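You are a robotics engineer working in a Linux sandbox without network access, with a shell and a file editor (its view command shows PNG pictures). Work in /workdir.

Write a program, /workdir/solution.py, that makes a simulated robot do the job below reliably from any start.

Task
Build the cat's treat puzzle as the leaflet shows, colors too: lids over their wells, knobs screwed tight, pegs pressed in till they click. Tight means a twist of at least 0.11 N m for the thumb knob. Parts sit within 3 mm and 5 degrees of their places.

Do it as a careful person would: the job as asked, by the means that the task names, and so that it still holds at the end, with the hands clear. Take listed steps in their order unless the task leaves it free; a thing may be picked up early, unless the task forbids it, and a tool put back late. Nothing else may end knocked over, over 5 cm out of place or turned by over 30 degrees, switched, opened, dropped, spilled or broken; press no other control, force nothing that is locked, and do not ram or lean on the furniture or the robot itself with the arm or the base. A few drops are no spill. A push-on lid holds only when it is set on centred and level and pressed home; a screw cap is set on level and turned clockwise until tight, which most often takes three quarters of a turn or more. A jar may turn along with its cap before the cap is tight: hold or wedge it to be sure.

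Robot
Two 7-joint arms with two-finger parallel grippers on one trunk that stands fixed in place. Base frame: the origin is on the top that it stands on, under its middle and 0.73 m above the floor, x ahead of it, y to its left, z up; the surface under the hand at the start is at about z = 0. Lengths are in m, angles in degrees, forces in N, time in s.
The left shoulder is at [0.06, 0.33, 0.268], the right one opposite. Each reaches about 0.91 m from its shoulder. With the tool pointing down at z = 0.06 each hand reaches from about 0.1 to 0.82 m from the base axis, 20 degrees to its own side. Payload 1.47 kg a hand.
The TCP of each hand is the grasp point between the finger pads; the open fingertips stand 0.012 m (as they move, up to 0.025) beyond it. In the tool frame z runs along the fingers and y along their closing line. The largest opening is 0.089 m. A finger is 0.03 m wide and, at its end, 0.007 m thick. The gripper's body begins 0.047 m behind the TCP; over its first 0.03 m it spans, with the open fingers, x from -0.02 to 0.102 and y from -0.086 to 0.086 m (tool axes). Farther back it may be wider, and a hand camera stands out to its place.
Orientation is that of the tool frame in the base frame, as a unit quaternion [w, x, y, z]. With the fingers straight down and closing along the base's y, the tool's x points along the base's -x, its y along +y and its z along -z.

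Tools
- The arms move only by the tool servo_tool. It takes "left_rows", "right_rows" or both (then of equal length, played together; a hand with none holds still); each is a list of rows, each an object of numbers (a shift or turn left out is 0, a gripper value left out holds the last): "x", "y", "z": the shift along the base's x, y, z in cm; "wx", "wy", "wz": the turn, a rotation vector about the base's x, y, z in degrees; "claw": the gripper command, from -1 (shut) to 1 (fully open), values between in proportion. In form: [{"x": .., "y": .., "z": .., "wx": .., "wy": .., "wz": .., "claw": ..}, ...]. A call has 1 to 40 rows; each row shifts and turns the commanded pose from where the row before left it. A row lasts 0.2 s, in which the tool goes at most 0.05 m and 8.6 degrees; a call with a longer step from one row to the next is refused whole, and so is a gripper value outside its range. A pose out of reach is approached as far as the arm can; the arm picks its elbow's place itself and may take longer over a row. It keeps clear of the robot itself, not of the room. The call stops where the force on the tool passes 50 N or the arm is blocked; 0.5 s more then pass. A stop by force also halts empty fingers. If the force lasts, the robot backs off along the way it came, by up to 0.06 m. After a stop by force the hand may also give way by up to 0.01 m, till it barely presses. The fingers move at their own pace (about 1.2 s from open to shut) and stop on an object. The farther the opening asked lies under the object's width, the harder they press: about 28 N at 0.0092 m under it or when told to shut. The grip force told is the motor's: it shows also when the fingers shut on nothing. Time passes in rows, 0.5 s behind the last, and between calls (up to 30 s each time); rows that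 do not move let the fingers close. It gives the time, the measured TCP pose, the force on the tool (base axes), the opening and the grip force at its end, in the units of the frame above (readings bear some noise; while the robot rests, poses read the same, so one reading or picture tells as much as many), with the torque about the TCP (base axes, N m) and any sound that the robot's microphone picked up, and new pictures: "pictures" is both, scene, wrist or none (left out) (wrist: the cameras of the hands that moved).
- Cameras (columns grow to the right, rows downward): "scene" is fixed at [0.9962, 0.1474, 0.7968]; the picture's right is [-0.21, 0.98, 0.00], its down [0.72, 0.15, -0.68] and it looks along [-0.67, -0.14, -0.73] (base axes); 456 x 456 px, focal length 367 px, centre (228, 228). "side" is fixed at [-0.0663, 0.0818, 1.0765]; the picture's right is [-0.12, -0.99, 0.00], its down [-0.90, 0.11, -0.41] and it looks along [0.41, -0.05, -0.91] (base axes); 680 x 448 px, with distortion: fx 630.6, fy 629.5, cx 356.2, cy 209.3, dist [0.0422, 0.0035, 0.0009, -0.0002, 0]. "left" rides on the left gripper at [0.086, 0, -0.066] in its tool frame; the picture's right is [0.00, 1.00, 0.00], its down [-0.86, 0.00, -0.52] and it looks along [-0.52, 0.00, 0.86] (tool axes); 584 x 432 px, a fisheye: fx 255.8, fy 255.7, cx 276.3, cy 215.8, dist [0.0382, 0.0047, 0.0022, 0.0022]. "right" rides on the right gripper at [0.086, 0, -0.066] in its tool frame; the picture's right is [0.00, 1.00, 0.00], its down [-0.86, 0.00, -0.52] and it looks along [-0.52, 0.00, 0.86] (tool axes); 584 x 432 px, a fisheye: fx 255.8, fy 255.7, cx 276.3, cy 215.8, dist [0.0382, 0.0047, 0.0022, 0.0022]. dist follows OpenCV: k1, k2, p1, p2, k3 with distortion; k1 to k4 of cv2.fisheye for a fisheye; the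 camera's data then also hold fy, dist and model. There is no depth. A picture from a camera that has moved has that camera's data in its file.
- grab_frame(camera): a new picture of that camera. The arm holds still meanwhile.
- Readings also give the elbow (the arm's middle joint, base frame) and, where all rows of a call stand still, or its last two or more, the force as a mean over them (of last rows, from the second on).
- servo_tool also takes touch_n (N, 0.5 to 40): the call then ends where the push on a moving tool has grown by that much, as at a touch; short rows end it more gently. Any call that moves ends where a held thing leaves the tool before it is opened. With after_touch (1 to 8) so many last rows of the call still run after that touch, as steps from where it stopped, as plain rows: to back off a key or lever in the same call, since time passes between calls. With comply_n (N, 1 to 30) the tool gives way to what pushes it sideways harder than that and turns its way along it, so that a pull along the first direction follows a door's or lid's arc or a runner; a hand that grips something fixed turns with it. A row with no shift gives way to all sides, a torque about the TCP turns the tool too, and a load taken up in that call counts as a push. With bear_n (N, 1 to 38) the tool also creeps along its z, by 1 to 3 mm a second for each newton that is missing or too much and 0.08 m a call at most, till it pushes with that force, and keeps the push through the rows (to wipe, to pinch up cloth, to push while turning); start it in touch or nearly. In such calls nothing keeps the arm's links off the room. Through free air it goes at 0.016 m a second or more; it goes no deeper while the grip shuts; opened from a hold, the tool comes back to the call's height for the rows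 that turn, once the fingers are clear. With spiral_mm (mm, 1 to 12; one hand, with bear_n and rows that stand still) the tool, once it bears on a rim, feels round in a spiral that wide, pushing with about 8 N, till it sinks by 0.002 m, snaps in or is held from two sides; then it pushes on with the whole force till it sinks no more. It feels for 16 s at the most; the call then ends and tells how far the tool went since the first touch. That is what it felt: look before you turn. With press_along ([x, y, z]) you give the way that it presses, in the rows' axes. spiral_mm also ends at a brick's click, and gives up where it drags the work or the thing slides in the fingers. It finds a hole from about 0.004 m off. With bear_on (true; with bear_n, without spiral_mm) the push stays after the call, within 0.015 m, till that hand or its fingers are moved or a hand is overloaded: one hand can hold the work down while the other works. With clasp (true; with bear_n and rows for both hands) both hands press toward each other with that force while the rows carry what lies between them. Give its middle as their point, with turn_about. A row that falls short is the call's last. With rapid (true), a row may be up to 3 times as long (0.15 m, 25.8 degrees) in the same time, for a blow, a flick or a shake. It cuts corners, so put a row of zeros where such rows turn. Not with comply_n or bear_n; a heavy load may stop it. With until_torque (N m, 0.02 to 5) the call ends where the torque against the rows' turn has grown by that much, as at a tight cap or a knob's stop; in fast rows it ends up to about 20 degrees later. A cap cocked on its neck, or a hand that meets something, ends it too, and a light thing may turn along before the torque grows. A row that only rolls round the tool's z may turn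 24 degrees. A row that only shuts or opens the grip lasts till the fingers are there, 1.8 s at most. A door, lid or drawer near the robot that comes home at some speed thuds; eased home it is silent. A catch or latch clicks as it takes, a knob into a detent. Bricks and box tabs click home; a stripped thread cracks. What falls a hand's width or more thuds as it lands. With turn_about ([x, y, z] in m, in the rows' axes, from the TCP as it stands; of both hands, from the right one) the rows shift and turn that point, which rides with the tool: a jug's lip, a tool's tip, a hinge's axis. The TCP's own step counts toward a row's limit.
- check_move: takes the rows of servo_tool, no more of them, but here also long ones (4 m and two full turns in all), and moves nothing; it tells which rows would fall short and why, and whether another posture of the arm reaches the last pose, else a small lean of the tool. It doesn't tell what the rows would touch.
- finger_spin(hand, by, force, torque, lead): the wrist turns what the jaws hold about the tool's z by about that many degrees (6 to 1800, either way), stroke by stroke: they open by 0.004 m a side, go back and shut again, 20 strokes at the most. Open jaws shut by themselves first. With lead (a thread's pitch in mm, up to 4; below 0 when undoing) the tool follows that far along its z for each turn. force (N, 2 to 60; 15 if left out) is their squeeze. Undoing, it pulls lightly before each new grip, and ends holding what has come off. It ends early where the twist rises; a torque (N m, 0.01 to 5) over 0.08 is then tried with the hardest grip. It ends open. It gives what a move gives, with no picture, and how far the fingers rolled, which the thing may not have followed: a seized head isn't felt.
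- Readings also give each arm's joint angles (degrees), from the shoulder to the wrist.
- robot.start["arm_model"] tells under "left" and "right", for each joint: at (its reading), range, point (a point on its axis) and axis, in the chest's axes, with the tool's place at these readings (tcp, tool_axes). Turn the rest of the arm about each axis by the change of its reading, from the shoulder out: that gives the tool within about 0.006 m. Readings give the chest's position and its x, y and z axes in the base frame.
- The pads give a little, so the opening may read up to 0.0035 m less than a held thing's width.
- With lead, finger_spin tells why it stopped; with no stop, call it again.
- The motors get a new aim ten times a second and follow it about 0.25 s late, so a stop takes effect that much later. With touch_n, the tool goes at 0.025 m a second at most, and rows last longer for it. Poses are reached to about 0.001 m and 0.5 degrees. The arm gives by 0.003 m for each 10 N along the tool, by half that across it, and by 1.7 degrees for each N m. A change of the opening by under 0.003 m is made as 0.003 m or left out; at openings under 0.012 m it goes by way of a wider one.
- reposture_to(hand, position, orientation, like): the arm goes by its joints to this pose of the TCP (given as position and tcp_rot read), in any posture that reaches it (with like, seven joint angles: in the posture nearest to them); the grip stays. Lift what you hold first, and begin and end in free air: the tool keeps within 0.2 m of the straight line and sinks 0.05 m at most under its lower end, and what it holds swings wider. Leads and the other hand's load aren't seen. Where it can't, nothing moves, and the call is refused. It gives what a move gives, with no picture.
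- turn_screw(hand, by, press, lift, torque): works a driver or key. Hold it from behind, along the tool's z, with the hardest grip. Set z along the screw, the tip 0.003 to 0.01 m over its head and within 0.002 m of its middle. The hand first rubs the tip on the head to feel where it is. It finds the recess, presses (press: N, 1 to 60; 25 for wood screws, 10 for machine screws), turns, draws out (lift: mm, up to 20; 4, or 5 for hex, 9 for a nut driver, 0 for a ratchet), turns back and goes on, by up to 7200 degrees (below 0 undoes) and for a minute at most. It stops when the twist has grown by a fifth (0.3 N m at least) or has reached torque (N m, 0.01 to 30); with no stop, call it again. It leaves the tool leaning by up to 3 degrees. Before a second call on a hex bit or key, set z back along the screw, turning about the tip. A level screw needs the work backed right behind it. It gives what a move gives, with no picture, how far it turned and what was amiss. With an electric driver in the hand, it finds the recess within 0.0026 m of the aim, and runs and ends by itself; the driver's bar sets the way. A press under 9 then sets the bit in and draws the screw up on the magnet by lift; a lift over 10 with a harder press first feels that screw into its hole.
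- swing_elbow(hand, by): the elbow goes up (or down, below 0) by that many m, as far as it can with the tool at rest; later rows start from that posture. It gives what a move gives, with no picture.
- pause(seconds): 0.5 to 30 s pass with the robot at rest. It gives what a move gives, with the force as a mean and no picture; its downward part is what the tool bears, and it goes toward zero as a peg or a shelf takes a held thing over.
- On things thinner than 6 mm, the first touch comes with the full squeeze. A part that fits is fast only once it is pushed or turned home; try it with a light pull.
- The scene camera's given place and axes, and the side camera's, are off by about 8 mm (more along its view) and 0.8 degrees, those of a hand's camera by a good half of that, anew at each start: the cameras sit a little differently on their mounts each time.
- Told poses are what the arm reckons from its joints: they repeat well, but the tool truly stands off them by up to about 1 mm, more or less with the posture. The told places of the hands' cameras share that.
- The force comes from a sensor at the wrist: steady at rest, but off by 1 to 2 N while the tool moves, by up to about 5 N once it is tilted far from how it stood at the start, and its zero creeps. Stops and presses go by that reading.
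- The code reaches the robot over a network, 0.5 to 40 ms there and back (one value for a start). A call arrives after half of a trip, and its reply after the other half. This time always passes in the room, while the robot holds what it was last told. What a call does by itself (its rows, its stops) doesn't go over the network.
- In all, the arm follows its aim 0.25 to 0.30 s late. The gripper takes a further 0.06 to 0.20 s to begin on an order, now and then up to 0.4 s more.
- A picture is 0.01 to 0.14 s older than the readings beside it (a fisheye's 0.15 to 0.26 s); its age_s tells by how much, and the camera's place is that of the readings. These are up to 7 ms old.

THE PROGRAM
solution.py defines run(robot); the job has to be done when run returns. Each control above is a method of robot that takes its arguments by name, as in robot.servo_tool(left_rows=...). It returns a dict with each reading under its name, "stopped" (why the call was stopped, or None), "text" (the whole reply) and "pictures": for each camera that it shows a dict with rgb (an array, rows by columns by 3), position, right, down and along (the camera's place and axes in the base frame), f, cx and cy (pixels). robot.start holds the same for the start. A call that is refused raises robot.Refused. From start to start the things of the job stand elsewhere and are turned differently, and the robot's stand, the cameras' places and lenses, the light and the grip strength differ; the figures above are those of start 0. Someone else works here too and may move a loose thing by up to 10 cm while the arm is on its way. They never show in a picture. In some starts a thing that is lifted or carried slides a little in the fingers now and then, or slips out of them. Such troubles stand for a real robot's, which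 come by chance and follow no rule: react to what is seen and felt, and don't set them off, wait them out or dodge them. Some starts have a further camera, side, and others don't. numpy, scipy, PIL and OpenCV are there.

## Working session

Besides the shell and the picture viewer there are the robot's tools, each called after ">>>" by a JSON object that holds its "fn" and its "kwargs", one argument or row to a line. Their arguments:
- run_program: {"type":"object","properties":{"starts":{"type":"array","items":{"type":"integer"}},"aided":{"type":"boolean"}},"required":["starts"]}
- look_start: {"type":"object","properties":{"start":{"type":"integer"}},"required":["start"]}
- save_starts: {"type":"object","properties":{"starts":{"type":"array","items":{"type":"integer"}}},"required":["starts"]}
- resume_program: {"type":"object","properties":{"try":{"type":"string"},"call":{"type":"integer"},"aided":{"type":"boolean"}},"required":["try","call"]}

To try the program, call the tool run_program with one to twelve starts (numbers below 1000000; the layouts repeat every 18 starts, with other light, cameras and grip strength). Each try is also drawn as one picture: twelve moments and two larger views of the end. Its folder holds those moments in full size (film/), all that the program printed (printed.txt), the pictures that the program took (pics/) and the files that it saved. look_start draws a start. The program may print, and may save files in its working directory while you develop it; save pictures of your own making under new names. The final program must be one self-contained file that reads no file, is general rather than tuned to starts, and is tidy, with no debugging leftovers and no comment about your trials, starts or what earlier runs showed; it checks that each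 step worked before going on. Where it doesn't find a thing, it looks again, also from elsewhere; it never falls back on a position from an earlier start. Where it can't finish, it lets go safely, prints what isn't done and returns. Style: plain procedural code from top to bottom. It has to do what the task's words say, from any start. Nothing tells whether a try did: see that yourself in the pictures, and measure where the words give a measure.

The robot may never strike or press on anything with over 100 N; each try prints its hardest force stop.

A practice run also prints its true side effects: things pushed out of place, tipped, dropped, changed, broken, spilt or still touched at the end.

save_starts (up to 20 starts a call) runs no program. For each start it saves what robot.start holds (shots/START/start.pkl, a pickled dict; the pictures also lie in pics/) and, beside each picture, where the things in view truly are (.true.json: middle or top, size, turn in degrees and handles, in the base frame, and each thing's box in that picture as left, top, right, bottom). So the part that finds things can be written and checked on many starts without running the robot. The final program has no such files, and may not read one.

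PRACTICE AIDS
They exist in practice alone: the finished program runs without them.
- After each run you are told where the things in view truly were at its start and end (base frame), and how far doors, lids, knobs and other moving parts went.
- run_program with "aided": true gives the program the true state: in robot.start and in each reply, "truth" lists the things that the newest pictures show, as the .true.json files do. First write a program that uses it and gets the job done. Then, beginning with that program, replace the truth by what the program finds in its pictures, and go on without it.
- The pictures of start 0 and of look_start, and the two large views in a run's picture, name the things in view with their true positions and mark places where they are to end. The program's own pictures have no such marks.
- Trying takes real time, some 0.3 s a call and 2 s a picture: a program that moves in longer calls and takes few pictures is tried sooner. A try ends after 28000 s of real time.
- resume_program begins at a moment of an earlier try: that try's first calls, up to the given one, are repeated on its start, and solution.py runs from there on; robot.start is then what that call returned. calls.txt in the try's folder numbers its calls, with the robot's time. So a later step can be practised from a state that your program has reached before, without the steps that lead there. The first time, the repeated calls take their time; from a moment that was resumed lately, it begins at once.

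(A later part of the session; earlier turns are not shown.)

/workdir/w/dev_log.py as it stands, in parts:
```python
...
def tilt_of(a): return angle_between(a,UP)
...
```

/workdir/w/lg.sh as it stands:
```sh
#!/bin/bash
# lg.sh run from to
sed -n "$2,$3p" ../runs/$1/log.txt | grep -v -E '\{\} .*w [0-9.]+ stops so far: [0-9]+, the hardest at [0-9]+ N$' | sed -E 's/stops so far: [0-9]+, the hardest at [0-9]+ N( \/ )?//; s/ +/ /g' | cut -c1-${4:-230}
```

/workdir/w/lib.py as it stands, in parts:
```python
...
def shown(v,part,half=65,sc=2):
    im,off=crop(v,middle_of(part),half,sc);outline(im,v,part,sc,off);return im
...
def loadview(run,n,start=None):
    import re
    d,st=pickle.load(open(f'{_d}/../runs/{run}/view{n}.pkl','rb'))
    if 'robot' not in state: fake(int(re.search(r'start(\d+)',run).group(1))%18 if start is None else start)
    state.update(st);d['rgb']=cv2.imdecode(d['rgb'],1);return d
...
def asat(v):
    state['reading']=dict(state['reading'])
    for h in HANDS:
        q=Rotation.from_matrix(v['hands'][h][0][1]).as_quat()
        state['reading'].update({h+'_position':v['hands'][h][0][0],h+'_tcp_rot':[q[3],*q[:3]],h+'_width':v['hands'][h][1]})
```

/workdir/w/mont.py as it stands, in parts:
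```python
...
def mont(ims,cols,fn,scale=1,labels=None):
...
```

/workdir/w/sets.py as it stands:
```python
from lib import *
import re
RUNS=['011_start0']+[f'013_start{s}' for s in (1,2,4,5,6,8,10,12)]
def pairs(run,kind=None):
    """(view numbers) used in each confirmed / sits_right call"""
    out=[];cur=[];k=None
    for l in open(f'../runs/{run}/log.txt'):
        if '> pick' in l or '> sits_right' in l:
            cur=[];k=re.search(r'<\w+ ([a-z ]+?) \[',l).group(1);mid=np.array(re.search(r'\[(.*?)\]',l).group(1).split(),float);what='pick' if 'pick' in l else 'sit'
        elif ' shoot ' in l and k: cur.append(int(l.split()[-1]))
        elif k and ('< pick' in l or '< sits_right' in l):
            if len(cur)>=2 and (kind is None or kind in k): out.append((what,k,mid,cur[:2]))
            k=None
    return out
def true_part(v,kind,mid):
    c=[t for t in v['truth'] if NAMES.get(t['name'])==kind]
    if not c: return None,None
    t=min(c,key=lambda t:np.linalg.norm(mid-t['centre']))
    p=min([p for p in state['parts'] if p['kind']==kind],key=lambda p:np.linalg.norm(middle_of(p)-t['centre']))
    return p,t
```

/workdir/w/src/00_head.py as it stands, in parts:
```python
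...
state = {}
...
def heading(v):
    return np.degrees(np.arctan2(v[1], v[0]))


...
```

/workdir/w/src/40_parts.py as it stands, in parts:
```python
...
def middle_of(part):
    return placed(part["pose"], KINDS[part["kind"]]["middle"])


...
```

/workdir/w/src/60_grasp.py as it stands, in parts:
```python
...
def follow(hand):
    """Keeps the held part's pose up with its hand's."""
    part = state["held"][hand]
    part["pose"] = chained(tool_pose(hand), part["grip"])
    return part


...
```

```bash
cd /workdir/w && cat > t59.py <<'E'
from sets import *
import sys
ims=[];lab=[]
run,kind=sys.argv[1],sys.argv[2]
for n in map(int,sys.argv[3].split(',')):
    v=loadview(run,n);asat(v)
    for h in state['held']: follow(h)
    ps=[p for p in state['parts'] if p['kind']==kind]
    p=min(ps,key=lambda p:np.linalg.norm(middle_of(p)-v['pose'][0]-0.15*v['pose'][1][:,2])-any(p is q for q in state['held'].values()))
    t=true_part(v,kind,middle_of(p))[1]
    print(n,middle_of(p).round(4),round(tilt_of(p['pose'][1][:,2]),1),round(heading(p['pose'][1][:,0]),1),t and (t['centre'],t['tilt'],t['yaw']))
    ims+=[shown(v,p,105,1.4)];lab+=[n]
mont(ims,4,'v.png',1,lab)
E
python3 t59.py 015_start902 post 173,174,175,176,177,178,179,181; ./lg.sh 015_start902 1690 1720 330 | grep -E "spiral|height_over" | head -6
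```

```text
1101 2009.6 height_over 13.6
1102 2026.8 * servo_tool right {'bear_n': 10, 'press_along': [0, 0, -1], 'spiral_mm': 4} [0.4331 0.0824 0.1238] F [-3.7 -2.4 8.4] w 0.0199 the right tool went since the first touch: [-0.0001, 0.0007, -0.0005]
1102 2026.8 height_over 13.0
1102 2026.8 height_over 13.0
1112 2035.2 height_over 17.3
1113 2036.6 height_over 13.0Traceback (most recent call last):
  File "/workdir/w/t59.py", line 6, in <module>
    v=loadview(run,n);asat(v)
  File "/workdir/w/lib.py", line 67, in loadview
    d,st=pickle.load(open(f'{_d}/../runs/{run}/view{n}.pkl','rb'))
         ~~~~~~~~~~~^^^^^^^^^^^^^^^^^^^^^^^^^^^^^^^^^^^^^^^^^^^^^^
AttributeError: Can't get attribute 'Refused' on <module '__main__' from '/workdir/w/t59.py'>
```

View /workdir/w/v.png

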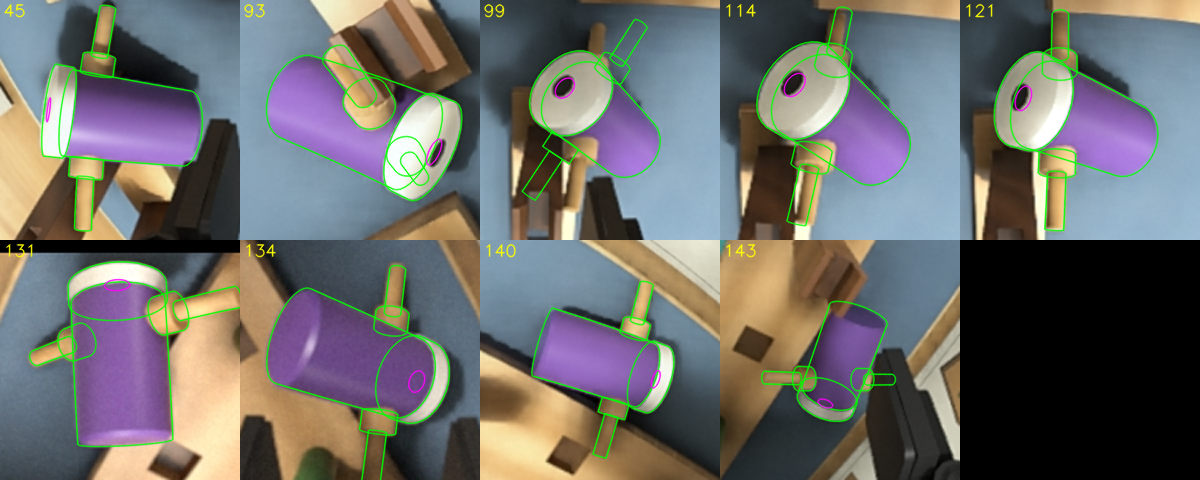

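```bash
cd /workdir/w && ls && wc -l src/*.py dev_log.py && cat src/00_head.py src/05_kinds.py src/10_arm.py
```

```text
a.py
b.py
ba.py
base.py
cal0.pkl
cal_all.pkl
data0.pkl
data12.pkl
data5.pkl
dev_collect.py
dev_e1.py
dev_e2.py
dev_e3.py
dev_e4.py
dev_log.py
dev_r8.py
dev_res.py
dr.sh
e1.py
e2.py
e3.py
e4.py
e5.py
ed.py
ev.sh
fing.pkl
geo.py
grips.py
kin.py
lg.sh
lib.py
mk.sh
mont.py
o1
o2
sets.py
shapefit.py
src
src_v1
src_v2
t1.py
t10.py
t11.py
t12.py
t13.py
t14.py
t15.py
t2.py
t20.py
t21.py
t22.py
t23.py
t24.py
t25.py
t26.py
t27.py
t28.py
t29.py
t3.py
t30.py
t31.py
t32.py
t33.py
t4.py
t40.py
t41.py
t42.py
t43.py
t44.py
t45.py
t46.py
t47.py
t48.py
t49.py
t5.py
t50.py
t51.py
t52.py
t53.py
t54.py
t55.py
t56.py
t57.py
t58.py
t59.py
t6.py
t7.py
t8.py
t9.py
v.png
v0.png
v12.png
v2.png
v5.png
v_cup.png
v_drum.png
v_knob.png
v_lid.png
v_post.png
vs.pkl
   187 src/00_head.py
    93 src/05_kinds.py
   153 src/10_arm.py
   209 src/20_cam.py
   256 src/30_scene.py
   245 src/40_parts.py
   191 src/45_find.py
    59 src/50_leaflet.py
   313 src/60_grasp.py
   267 src/70_build.py
   129 dev_log.py
  2102 total
"""Builds the cat's treat puzzle in the order of its leaflet.

The hand cameras are calibrated on the holes of the puzzle base. Each part is then found by its
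colour, measured by fitting its shape to two pictures, gripped where the hand is clear, measured
again between the fingers, set in by touch and checked. Pegs lie on their sides, so one hand picks
them up and passes them head first to the other, which presses them in.

Lengths are in m and angles in degrees. A pose is a pair (position, rotation matrix).
"""
import contextlib
import functools
import itertools

import cv2
import numpy as np
from scipy.optimize import least_squares
from scipy.spatial.transform import Rotation

HANDS = ("left", "right")
OTHER = {"left": "right", "right": "left"}
SIDE = {"left": 1.0, "right": -1.0}
UP = np.array([0.0, 0.0, 1.0])
DOWN = np.diag([-1.0, 1.0, -1.0])
FULL_OPENING = 0.0888
CAMERA_IN_TOOL = np.array([0.086, 0.0, -0.066])
CAMERA_TURN = Rotation.from_euler("ZX", [90, -31.2], degrees=True).as_matrix()
CAMERA_AXIS = CAMERA_TURN[:, 2]

# The puzzle base, about the middle of its top: x away from the robot, y to the left.
BASE_THICKNESS = 0.025
STUD_HEIGHT = 0.024
THREAD_START = 0.020
KNOB_SEAT = 0.013
WELL_DEPTH = 0.014
CLICK_TRAVEL = 0.005
SOCKETS = [(0.068, 0.112), (0.068, 0.032)]
PEG_HOLES = [(0.072, -0.040), (0.072, -0.120), (0.040, -0.080), (0.005, -0.120)]
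LID_WELLS = [(0.002, 0.082), (0.002, -0.015)]
STUDS = [(0.002, 0.122), (0.002, 0.025)]
CUP_WELLS = [(-0.062, 0.100), (-0.062, 0.020), (-0.062, -0.060)]
BASE = (np.array([0.100, 0.150]),
        [(xy, 0.0103, "square") for xy in SOCKETS] + [(xy, 0.0062, "round") for xy in PEG_HOLES]
        + [(xy, 0.0158, "round") for xy in LID_WELLS] + [(xy, 0.0216, "round") for xy in CUP_WELLS])

# The project board and what belongs to it, about the middle of its mat.
MAT_HALF = np.array([0.185, 0.400])
MAT_THICKNESS = 0.009
RACK = (np.array([0.020, 0.0925]), [((0.0, y), 0.0066, "round") for y in (-0.0675, -0.0225, 0.0225, 0.0675)])
RACK_TOP = np.array([0.115, -0.2825, 0.017])
STAND_HALF = np.array([0.020, 0.065])
STAND_TOP = np.array([0.115, 0.265, 0.017])
LEAFLET_FOOT = np.array([0.2, 0.0, -0.008])
LEAFLET_LEAN = 29.6
TALLEST_LOOSE = 0.105
PLAN_MIDDLE = np.array([0.0, -0.10, 0.045])
PLAN_SCALE = 0.348

LEAST_SCORE = 0.3
GOOD_SCORE = 0.45
LEAST_EDGES = 25
LEAST_ROOM = 0.0015
ROUTE_ROOM = 0.018
SHOULDER_ROOM = 0.27
FLOOR_CREDIT = 0.004
STAND_OFF = 0.06
HOVER = 0.012
TOUCH = 4
ARM_GIVE = 0.00025
PUSH_STEP = 0.003
SEATING_FORCE = 10
CLICK_FORCE = 41
KNOB_TORQUE = 0.16
KNOB_LEAD = 0.00125
ATTEMPTS = 8
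LEVEL_SLACK = (0.02, 0.02, 0.0004, 0.3, 0.3, 30)

state = {}


# ---------------------------------------------------------------- geometry

def unit(v):
    return v / (np.linalg.norm(v, axis=-1, keepdims=True) + 1e-12)


def turn(*degrees):
    """The rotation matrix of a rotation vector."""
    return cv2.Rodrigues(np.radians(np.array(degrees, float).ravel()))[0]


def turn_between(first, second):
    """The rotation vector that takes one orientation to another."""
    return np.degrees(Rotation.from_matrix(second @ first.T).as_rotvec())


def turn_apart(first, second):
    """The angle by which two poses differ."""
    return np.degrees(np.arccos(np.clip((np.sum(first[1] * second[1]) - 1) / 2, -1, 1)))


def heading(v):
    return np.degrees(np.arctan2(v[1], v[0]))


def angle_between(first, second):
    return np.degrees(np.arccos(np.clip(unit(first) @ unit(second), -1, 1)))


def wrapped(angle, period=360.0):
    return (angle + period / 2) % period - period / 2


def pointing(yaw, pitch=0.0):
    """Fingers down, turned by yaw; a positive pitch lowers the camera's side of the hand."""
    return turn(0, 0, yaw) @ turn(0, -pitch, 0) @ DOWN


def placed(pose, points):
    return np.asarray(points) @ pose[1].T + pose[0]


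def chained(outer, inner):
    return placed(outer, inner[0]), outer[1] @ inner[1]


def inverse(pose):
    return -pose[1].T @ pose[0], pose[1].T


def shifted(pose, by):
    return pose[0] + by, pose[1]


def nudged(pose, change):
    """The pose shifted by change[:3] and turned about its own origin by change[3:] (radians)."""
    return pose[0] + change[:3], cv2.Rodrigues(np.array(change[3:6], float))[0] @ pose[1]


def ring(radius, z=0.0, count=36, centre=(0.0, 0.0)):
    t = np.arange(count) * 2 * np.pi / count
    return np.c_[centre[0] + radius * np.cos(t), centre[1] + radius * np.sin(t), np.full(count, z)]


def box_points(low, high, spacing):
    """Points on the faces of a box."""
    axes = [np.linspace(min(a, b), max(a, b), 2 + int(abs(b - a) / spacing)) for a, b in zip(low, high)]
    grid = np.stack(np.meshgrid(*axes, indexing="ij"), -1)
    outer = np.ones(grid.shape[:3], bool)
    outer[1:-1, 1:-1, 1:-1] = False
    return grid[outer]


def middle_of_points(points):
    return (points.min(0) + points.max(0)) / 2


def lathe(*profile):
    """Points of a round body about z, from pairs of radius and height."""
    return np.vstack([ring(radius, z) for radius, z in profile])


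def rod(radius, start, end, z):
    """Points of a round bar along x."""
    return lathe((radius, start), (radius, end))[:, [2, 0, 1]] + [0, 0, z]


def fingertip(opening):
    """How far the fingertips stand beyond the TCP."""
    return 0.025 - 0.0547 + np.sqrt(0.0547 ** 2 - ((opening - 0.018) / 2) ** 2)


def hand_boxes(opening):
    """The gripper as boxes (low corner, high corner) in the tool frame; the fingers come first."""
    tip, inner, outer = fingertip(opening), opening / 2, 0.053 + 0.39 * opening
    middle = (inner + 0.02 + outer) / 2
    finger = [((-0.015, inner, tip - 0.045), (0.015, inner + 0.007, tip)),
              ((-0.008, inner + 0.007, tip - 0.045), (0.008, inner + 0.014, tip - 0.011)),
              ((-0.016, inner + 0.001, tip - 0.065), (0.016, inner + 0.020, tip - 0.037)),
              ((-0.009, inner + 0.020, -0.075), (0.009, middle, tip - 0.048)),
              ((-0.009, middle, -0.080), (0.009, outer, tip - 0.062))]
    boxes = [(np.array(low) * [1, s, 1], np.array(high) * [1, s, 1]) for low, high in finger for s in (1, -1)]
    body = [((-0.027, -0.056, -0.100), (0.027, 0.056, -0.045)), ((-0.040, -0.053, -0.200), (0.040, 0.053, -0.100)),
            ((-0.060, -0.025, -0.122), (-0.030, 0.025, -0.080)), ((0.072, -0.017, -0.100), (0.110, 0.017, -0.050)),
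            ((-0.050, -0.050, -0.295), (0.050, 0.050, -0.200))]
    return boxes + [(np.array(low), np.array(high)) for low, high in body]


# ---------------------------------------------------------------- the parts
# A part's frame has its origin under the part and z up as it is built in.
#   colours: one for each part of the kind        area: about what a camera sees of that colour
#   pieces:  convex, each with its colour (None: the part's own)
#   holes:   rims (middle, radius) round a dark inside
#   solids:  (middle, half sizes, round) for tests of clearance and sight
#   rests:   the ways it can lie, the usual one first, each with the yaws to try
#   turns:   the yaws that leave it the same      alike: turns of it that look nearly the same
#   holds:   grasps from above: (yaws, the point between the fingertips, width, cost)
#   waists:  where along it the fingers of a hand that passes it on may sit

TENON = 0.012
LID_HOLE = 0.040
FORK_FLOOR = 0.085
FORK_DEPTH = 0.015
AXLE_HEIGHT = 0.050
AXLE_RADIUS = 0.004
COLLAR_RADIUS = 0.008
GLOSSY = ("red", "yellow", "wood")
UPRIGHT, ON_SIDE, ON_HEAD = np.eye(3), turn(90, 0, 0), turn(180, 0, 0)
ALL_ROUND, HALF_ROUND = range(0, 360, 15), range(0, 180, 15)


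def peg_kind(length, colour, waists):
    head = [(0.002 + 0.007 * np.cos(a), length - 0.007 + 0.007 * np.sin(a)) for a in np.radians([0, 22, 45, 68, 90])]
    return {"colours": [colour] * 2, "area": 0.018 * (length - TENON), "height": length, "width": 0.018,
            "pieces": [(None, lathe((0.009, TENON), *head)),
                       ("wood", lathe((0.005, 0), (0.006, 0.0015), (0.006, TENON)))],
            "holes": [],
            "solids": [((0, 0, (length + TENON) / 2 - 0.001), (0.009, 0.009, (length - TENON) / 2 - 0.001), True),
                       ((0, 0, length / 2), (0.006, 0.006, length / 2), True)],
            "rests": [(ON_SIDE, ALL_ROUND), (UPRIGHT, [0])], "turns": ALL_ROUND, "alike": [],
            "holds": [(ALL_ROUND, (0, 0, length - 0.020), 0.018, 0)], "waists": waists}


KINDS = {
    "lid": {
        "colours": ["teal"] * 2, "area": 0.0024, "height": 0.012, "width": 0.042,
        "pieces": [(None, np.vstack([ring(radius, z, 48, (x, 0)) for radius, x in ((0.0209, 0), (0.0129, LID_HOLE))
                                     for z in (0, 0.012)]))],
        "holes": [((LID_HOLE, 0, 0.012), 0.0048)],
        "solids": [((share * LID_HOLE, 0, 0.006), (0.021 - share * 0.008,) * 2 + (0.006,), True)
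                   for share in np.linspace(0, 1, 4)],
        "rests": [(UPRIGHT, ALL_ROUND)], "turns": [0], "alike": [],
        "holds": [([0, 180], (0.004, 0, 0.002), 0.042, 0), ([0, 180], (-0.008, 0, 0.002), 0.042, 0.3),
                  ([90, 270], (0.016, 0, 0.002), 0.074, 0.2), ([20, 160, 200, 340], (-0.008, 0, 0.002), 0.042, 0.9)],
        "waists": []},
    "knob": {
        "colours": ["white"] * 2, "area": 0.0008, "height": 0.020, "width": 0.028,
        "pieces": [(None, lathe((0.014, 0), (0.014, 0.018), (0.0134, 0.020)))],
        "holes": [],
        "solids": [((0, 0, 0.010), (0.014, 0.014, 0.010), True)],
        "rests": [(UPRIGHT, [0])], "turns": ALL_ROUND, "alike": [],
        "holds": [(ALL_ROUND, (0, 0, 0.005), 0.028, 0)], "waists": []},
    "cup": {
        "colours": ["red", "yellow", "blue"], "area": 0.0019, "height": 0.038, "width": 0.042,
        "pieces": [(None, lathe((0.0209, 0), (0.0209, 0.036))), (None, lathe((0.0222, 0.0375), (0.0222, 0.0378)))],
        "holes": [((0, 0, 0.0378), 0.0171)],
        "solids": [((0, 0, 0.019), (0.021, 0.021, 0.019), True)],
        "rests": [(UPRIGHT, [0]), (ON_SIDE, ALL_ROUND)], "turns": ALL_ROUND, "alike": [],
        "holds": [(ALL_ROUND, (0, 0, 0.023), 0.042, 0)], "waists": [0.004]},
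    "short peg": peg_kind(0.050, "orange", [0.012, 0.008]),
    "tall peg": peg_kind(0.067, "green", [0.028, 0.020, 0.012]),
    "post": {
        "colours": ["brown"] * 2, "area": 0.0015, "height": 0.100, "width": 0.020,
        "pieces": [(None, box_points((-0.01, -0.01, 0), (0.01, 0.01, FORK_FLOOR), 1))]
        + [(None, box_points((-0.01, s * 0.0053, FORK_FLOOR), (0.01, s * 0.01, 0.100), 1)) for s in (1, -1)],
        "holes": [],
        "solids": [((0, 0, FORK_FLOOR / 2), (0.01, 0.01, FORK_FLOOR / 2), False)]
        + [((0, s * 0.0077, 0.0925), (0.01, 0.0023, 0.0075), False) for s in (1, -1)],
        "rests": [(UPRIGHT, HALF_ROUND), (ON_SIDE, ALL_ROUND), (turn(0, 90, 0), ALL_ROUND)],
        "turns": [0, 180], "alike": [turn(0, 0, 90)],
        "holds": [([0, 90, 180, 270], (0, 0, 0.066), 0.020, 0)], "waists": [0.045, 0.030]},
    "drum": {
        "colours": ["white"], "area": 0.0025, "height": 0.0705, "width": 0.042,
        "pieces": [(None, lathe((0.0208, 0.062), (0.0208, 0.0705))), ("purple", lathe((0.0198, 0), (0.0198, 0.062)))]
        + [("wood", rod(AXLE_RADIUS, s * 0.0286, s * 0.053, AXLE_HEIGHT)) for s in (1, -1)]
        + [("wood", rod(COLLAR_RADIUS, s * 0.020, s * 0.0286, AXLE_HEIGHT)) for s in (1, -1)],
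        "holes": [((0, 0, 0.0705), 0.0054)],
        "solids": [((0, 0, 0.031), (0.020, 0.020, 0.031), True), ((0, 0, 0.0662), (0.021, 0.021, 0.0043), True),
                   ((0, 0, AXLE_HEIGHT), (0.053, 0.003, 0.003), False)],
        "rests": [(UPRIGHT, HALF_ROUND), (ON_SIDE, ALL_ROUND)], "turns": [0, 180],
        "alike": [turn(0, 0, yaw) for yaw in range(20, 180, 20)],
        "holds": [([0, 180], (0, 0, 0.046), 0.042, 0), ([20, 160, 200, 340], (0, 0, 0.046), 0.042, 0.2)],
        "waists": [0.022]},
}
for shape in KINDS.values():
    shape["outline"] = np.vstack([points[::1 + len(points) // 40] for _, points in shape["pieces"]])
    shape["body"] = [(colour, points) for colour, points in shape["pieces"] if colour != "wood"]
    shape["middle"] = middle_of_points(shape["outline"])
    shape["heart"] = middle_of_points(np.vstack([points for _, points in shape["body"]]))


# ---------------------------------------------------------------- arms

def command(name, **arguments):
    """Calls a control of the robot, and keeps its readings and what it heard."""
    reply = getattr(state["robot"], name)(**arguments)
    if "left_position" in reply:
        state["reading"] = reply
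    state["heard"] += "".join(line for line in reply["text"].splitlines() if line.startswith("heard"))
    return reply


def reading(hand, name):
    return np.array(state["reading"][f"{hand}_{name}"], float)


def tool_pose(hand):
    w, x, y, z = reading(hand, "tcp_rot")
    return reading(hand, "position"), Rotation.from_quat([x, y, z, w]).as_matrix()


def opening_of(hand):
    return float(reading(hand, "width"))


def claw_for(opening):
    return float(np.clip(2 * opening / FULL_OPENING - 1, -1, 1))


def arm_at(hand, joints):
    """The tool's pose, and a point and the axis of each joint, for these joint angles."""
    model = state["robot"].start["arm_model"][hand]
    frame, points, axes = state["chest"], [], []
    for point, axis, angle in zip(model["point"], model["axis"], np.asarray(joints) - model["at"]):
        point, axis = np.array(point), unit(np.array(axis))
        points.append(placed(frame, point))
        axes.append(frame[1] @ axis)
        rotation = turn(axis * angle)
        frame = chained(frame, (point - rotation @ point, rotation))
    return chained(frame, (np.array(model["tcp"]), np.array(model["tool_axes"]).T)), np.array(points), np.array(axes)


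def joint_room(hand, joints):
    """How far the tightest joint is from an end of its range, or the wrist from being stretched straight."""
    limits = np.array(state["robot"].start["arm_model"][hand]["range"])
    return float(min((joints - limits[:, 0]).min(), (limits[:, 1] - joints).min(), joints[5] - 8))


def joints_for(hand, pose, seed):
    """Joint angles near the seed that reach the pose, the last one wound into its range, or None."""
    joints = np.array(seed, float)
    for _ in range(40):
        tool, points, axes = arm_at(hand, joints)
        error = np.r_[pose[0] - tool[0], 0.25 * np.radians(turn_between(tool[1], pose[1]))]
        if np.linalg.norm(error) < 5e-4:
            joints[6] = wrapped(joints[6])
            return joints
        jacobian = np.c_[np.cross(axes, tool[0] - points), 0.25 * axes].T
        step = np.degrees(jacobian.T @ np.linalg.solve(jacobian @ jacobian.T + 2e-4 * np.eye(6), error))
        joints += step * min(1.0, 25.0 / np.abs(step).max())
    return None


def easy_joints(hand, pose):
    """The posture with the elbow up that reaches the pose, or None."""
    shoulder = arm_at(hand, np.zeros(7))[1][0]
    wrist = placed(pose, [0, 0, -0.247])
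    bearing = -SIDE[hand] * heading(wrist - shoulder)
    seed = np.array([bearing + 15, -10, -15, 130, 0, 60, 0.0])
    tool, _, axes = arm_at(hand, seed)
    x = tool[1].T @ pose[1][:, 0]
    seed[6] = np.sign(axes[6] @ tool[1][:, 2]) * heading(x)
    return joints_for(hand, pose, seed)


def as_row(shift, rotation):
    return dict(zip(("x", "y", "z", "wx", "wy", "wz"), map(float, np.r_[100 * shift, rotation])))


def rows_through(poses, step=0.03, swing=7.0, ease=True):
    """Rows along straight lines through the poses, slower at both ends of each line."""
    rows = []
    for start, end in zip(poses, poses[1:]):
        shift, rotation = end[0] - start[0], turn_between(start[1], end[1])
        count = int(np.ceil(max(np.linalg.norm(shift) / step, np.linalg.norm(rotation) / swing, 1e-6)))
        shares = np.r_[0.5, np.ones(count - 1), 0.5] if ease and count > 1 else np.ones(count)
        rows += [as_row(shift * share, rotation * share) for share in shares / shares.sum()]
    return rows


def play(hand, rows, **options):
    """Runs any number of rows; tells why they stopped early, or None."""
    for first in range(0, len(rows), 40):
        stopped = command("servo_tool", **{f"{hand}_rows": rows[first:first + 40]}, **options)["stopped"]
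        if stopped:
            return stopped
    return None


def move(hand, *poses, step=0.03, swing=7.0, opening=None, **options):
    rows = rows_through([tool_pose(hand), *poses], step, swing, ease="touch_n" not in options)
    if opening is not None:
        rows[0]["claw"] = claw_for(opening)
    return play(hand, rows, **options)


def settle(hand, pose):
    """Goes to a pose nearby and takes out what the arm misses it by."""
    for _ in range(3):
        if move(hand, pose, step=0.01, swing=4.0) or near(hand, pose, 0.0004, 0.4):
            break


def near(hand, pose, shift=0.004, rotation=2.0):
    here = tool_pose(hand)
    return np.linalg.norm(here[0] - pose[0]) < shift and turn_apart(here, pose) < rotation


def backed(pose, distance):
    """The pose drawn back along the fingers."""
    return shifted(pose, -distance * pose[1][:, 2])


def set_opening(hand, opening):
    command("servo_tool", **{f"{hand}_rows": [{"claw": claw_for(opening)}]})


def push(hand, force):
    """Presses straight down in steps, till the force is reached or something has clicked home, and eases off.

    Under such a load the arm gives way outward, so each step leans in, and takes out what is left of that.
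    """
    start, rest = tool_pose(hand)[0], reading(hand, "contact_force")
    inward = unit((state["shoulder"][hand] - start) * [1, 1, 0])
    aim, load = start, np.zeros(3)
    while load[2] < (SEATING_FORCE if "snap" in state["heard"] else force) and start[2] - aim[2] < 0.05:
        step = (start - tool_pose(hand)[0] + ARM_GIVE * load) * [1, 1, 0] + PUSH_STEP * (0.4 * inward - UP)
        if play(hand, [as_row(step, np.zeros(3))]):
            return
        aim, load = aim + step, reading(hand, "contact_force") - rest
    play(hand, [as_row((tool_pose(hand)[0] - aim) / 3, np.zeros(3))] * 3)


def winding(hand, start, end, joints):
    """Poses from start to end that turn the hand the way its last joint allows."""
    goal = easy_joints(hand, end)
    if goal is None:
        return [end]
    count = 1 + int(np.abs(goal - joints).max() / 100)
    between = [(start[0] + share * (end[0] - start[0]), arm_at(hand, joints + share * (goal - joints))[0][1])
               for share in np.arange(1, count) / count]
    return between + [end]
```

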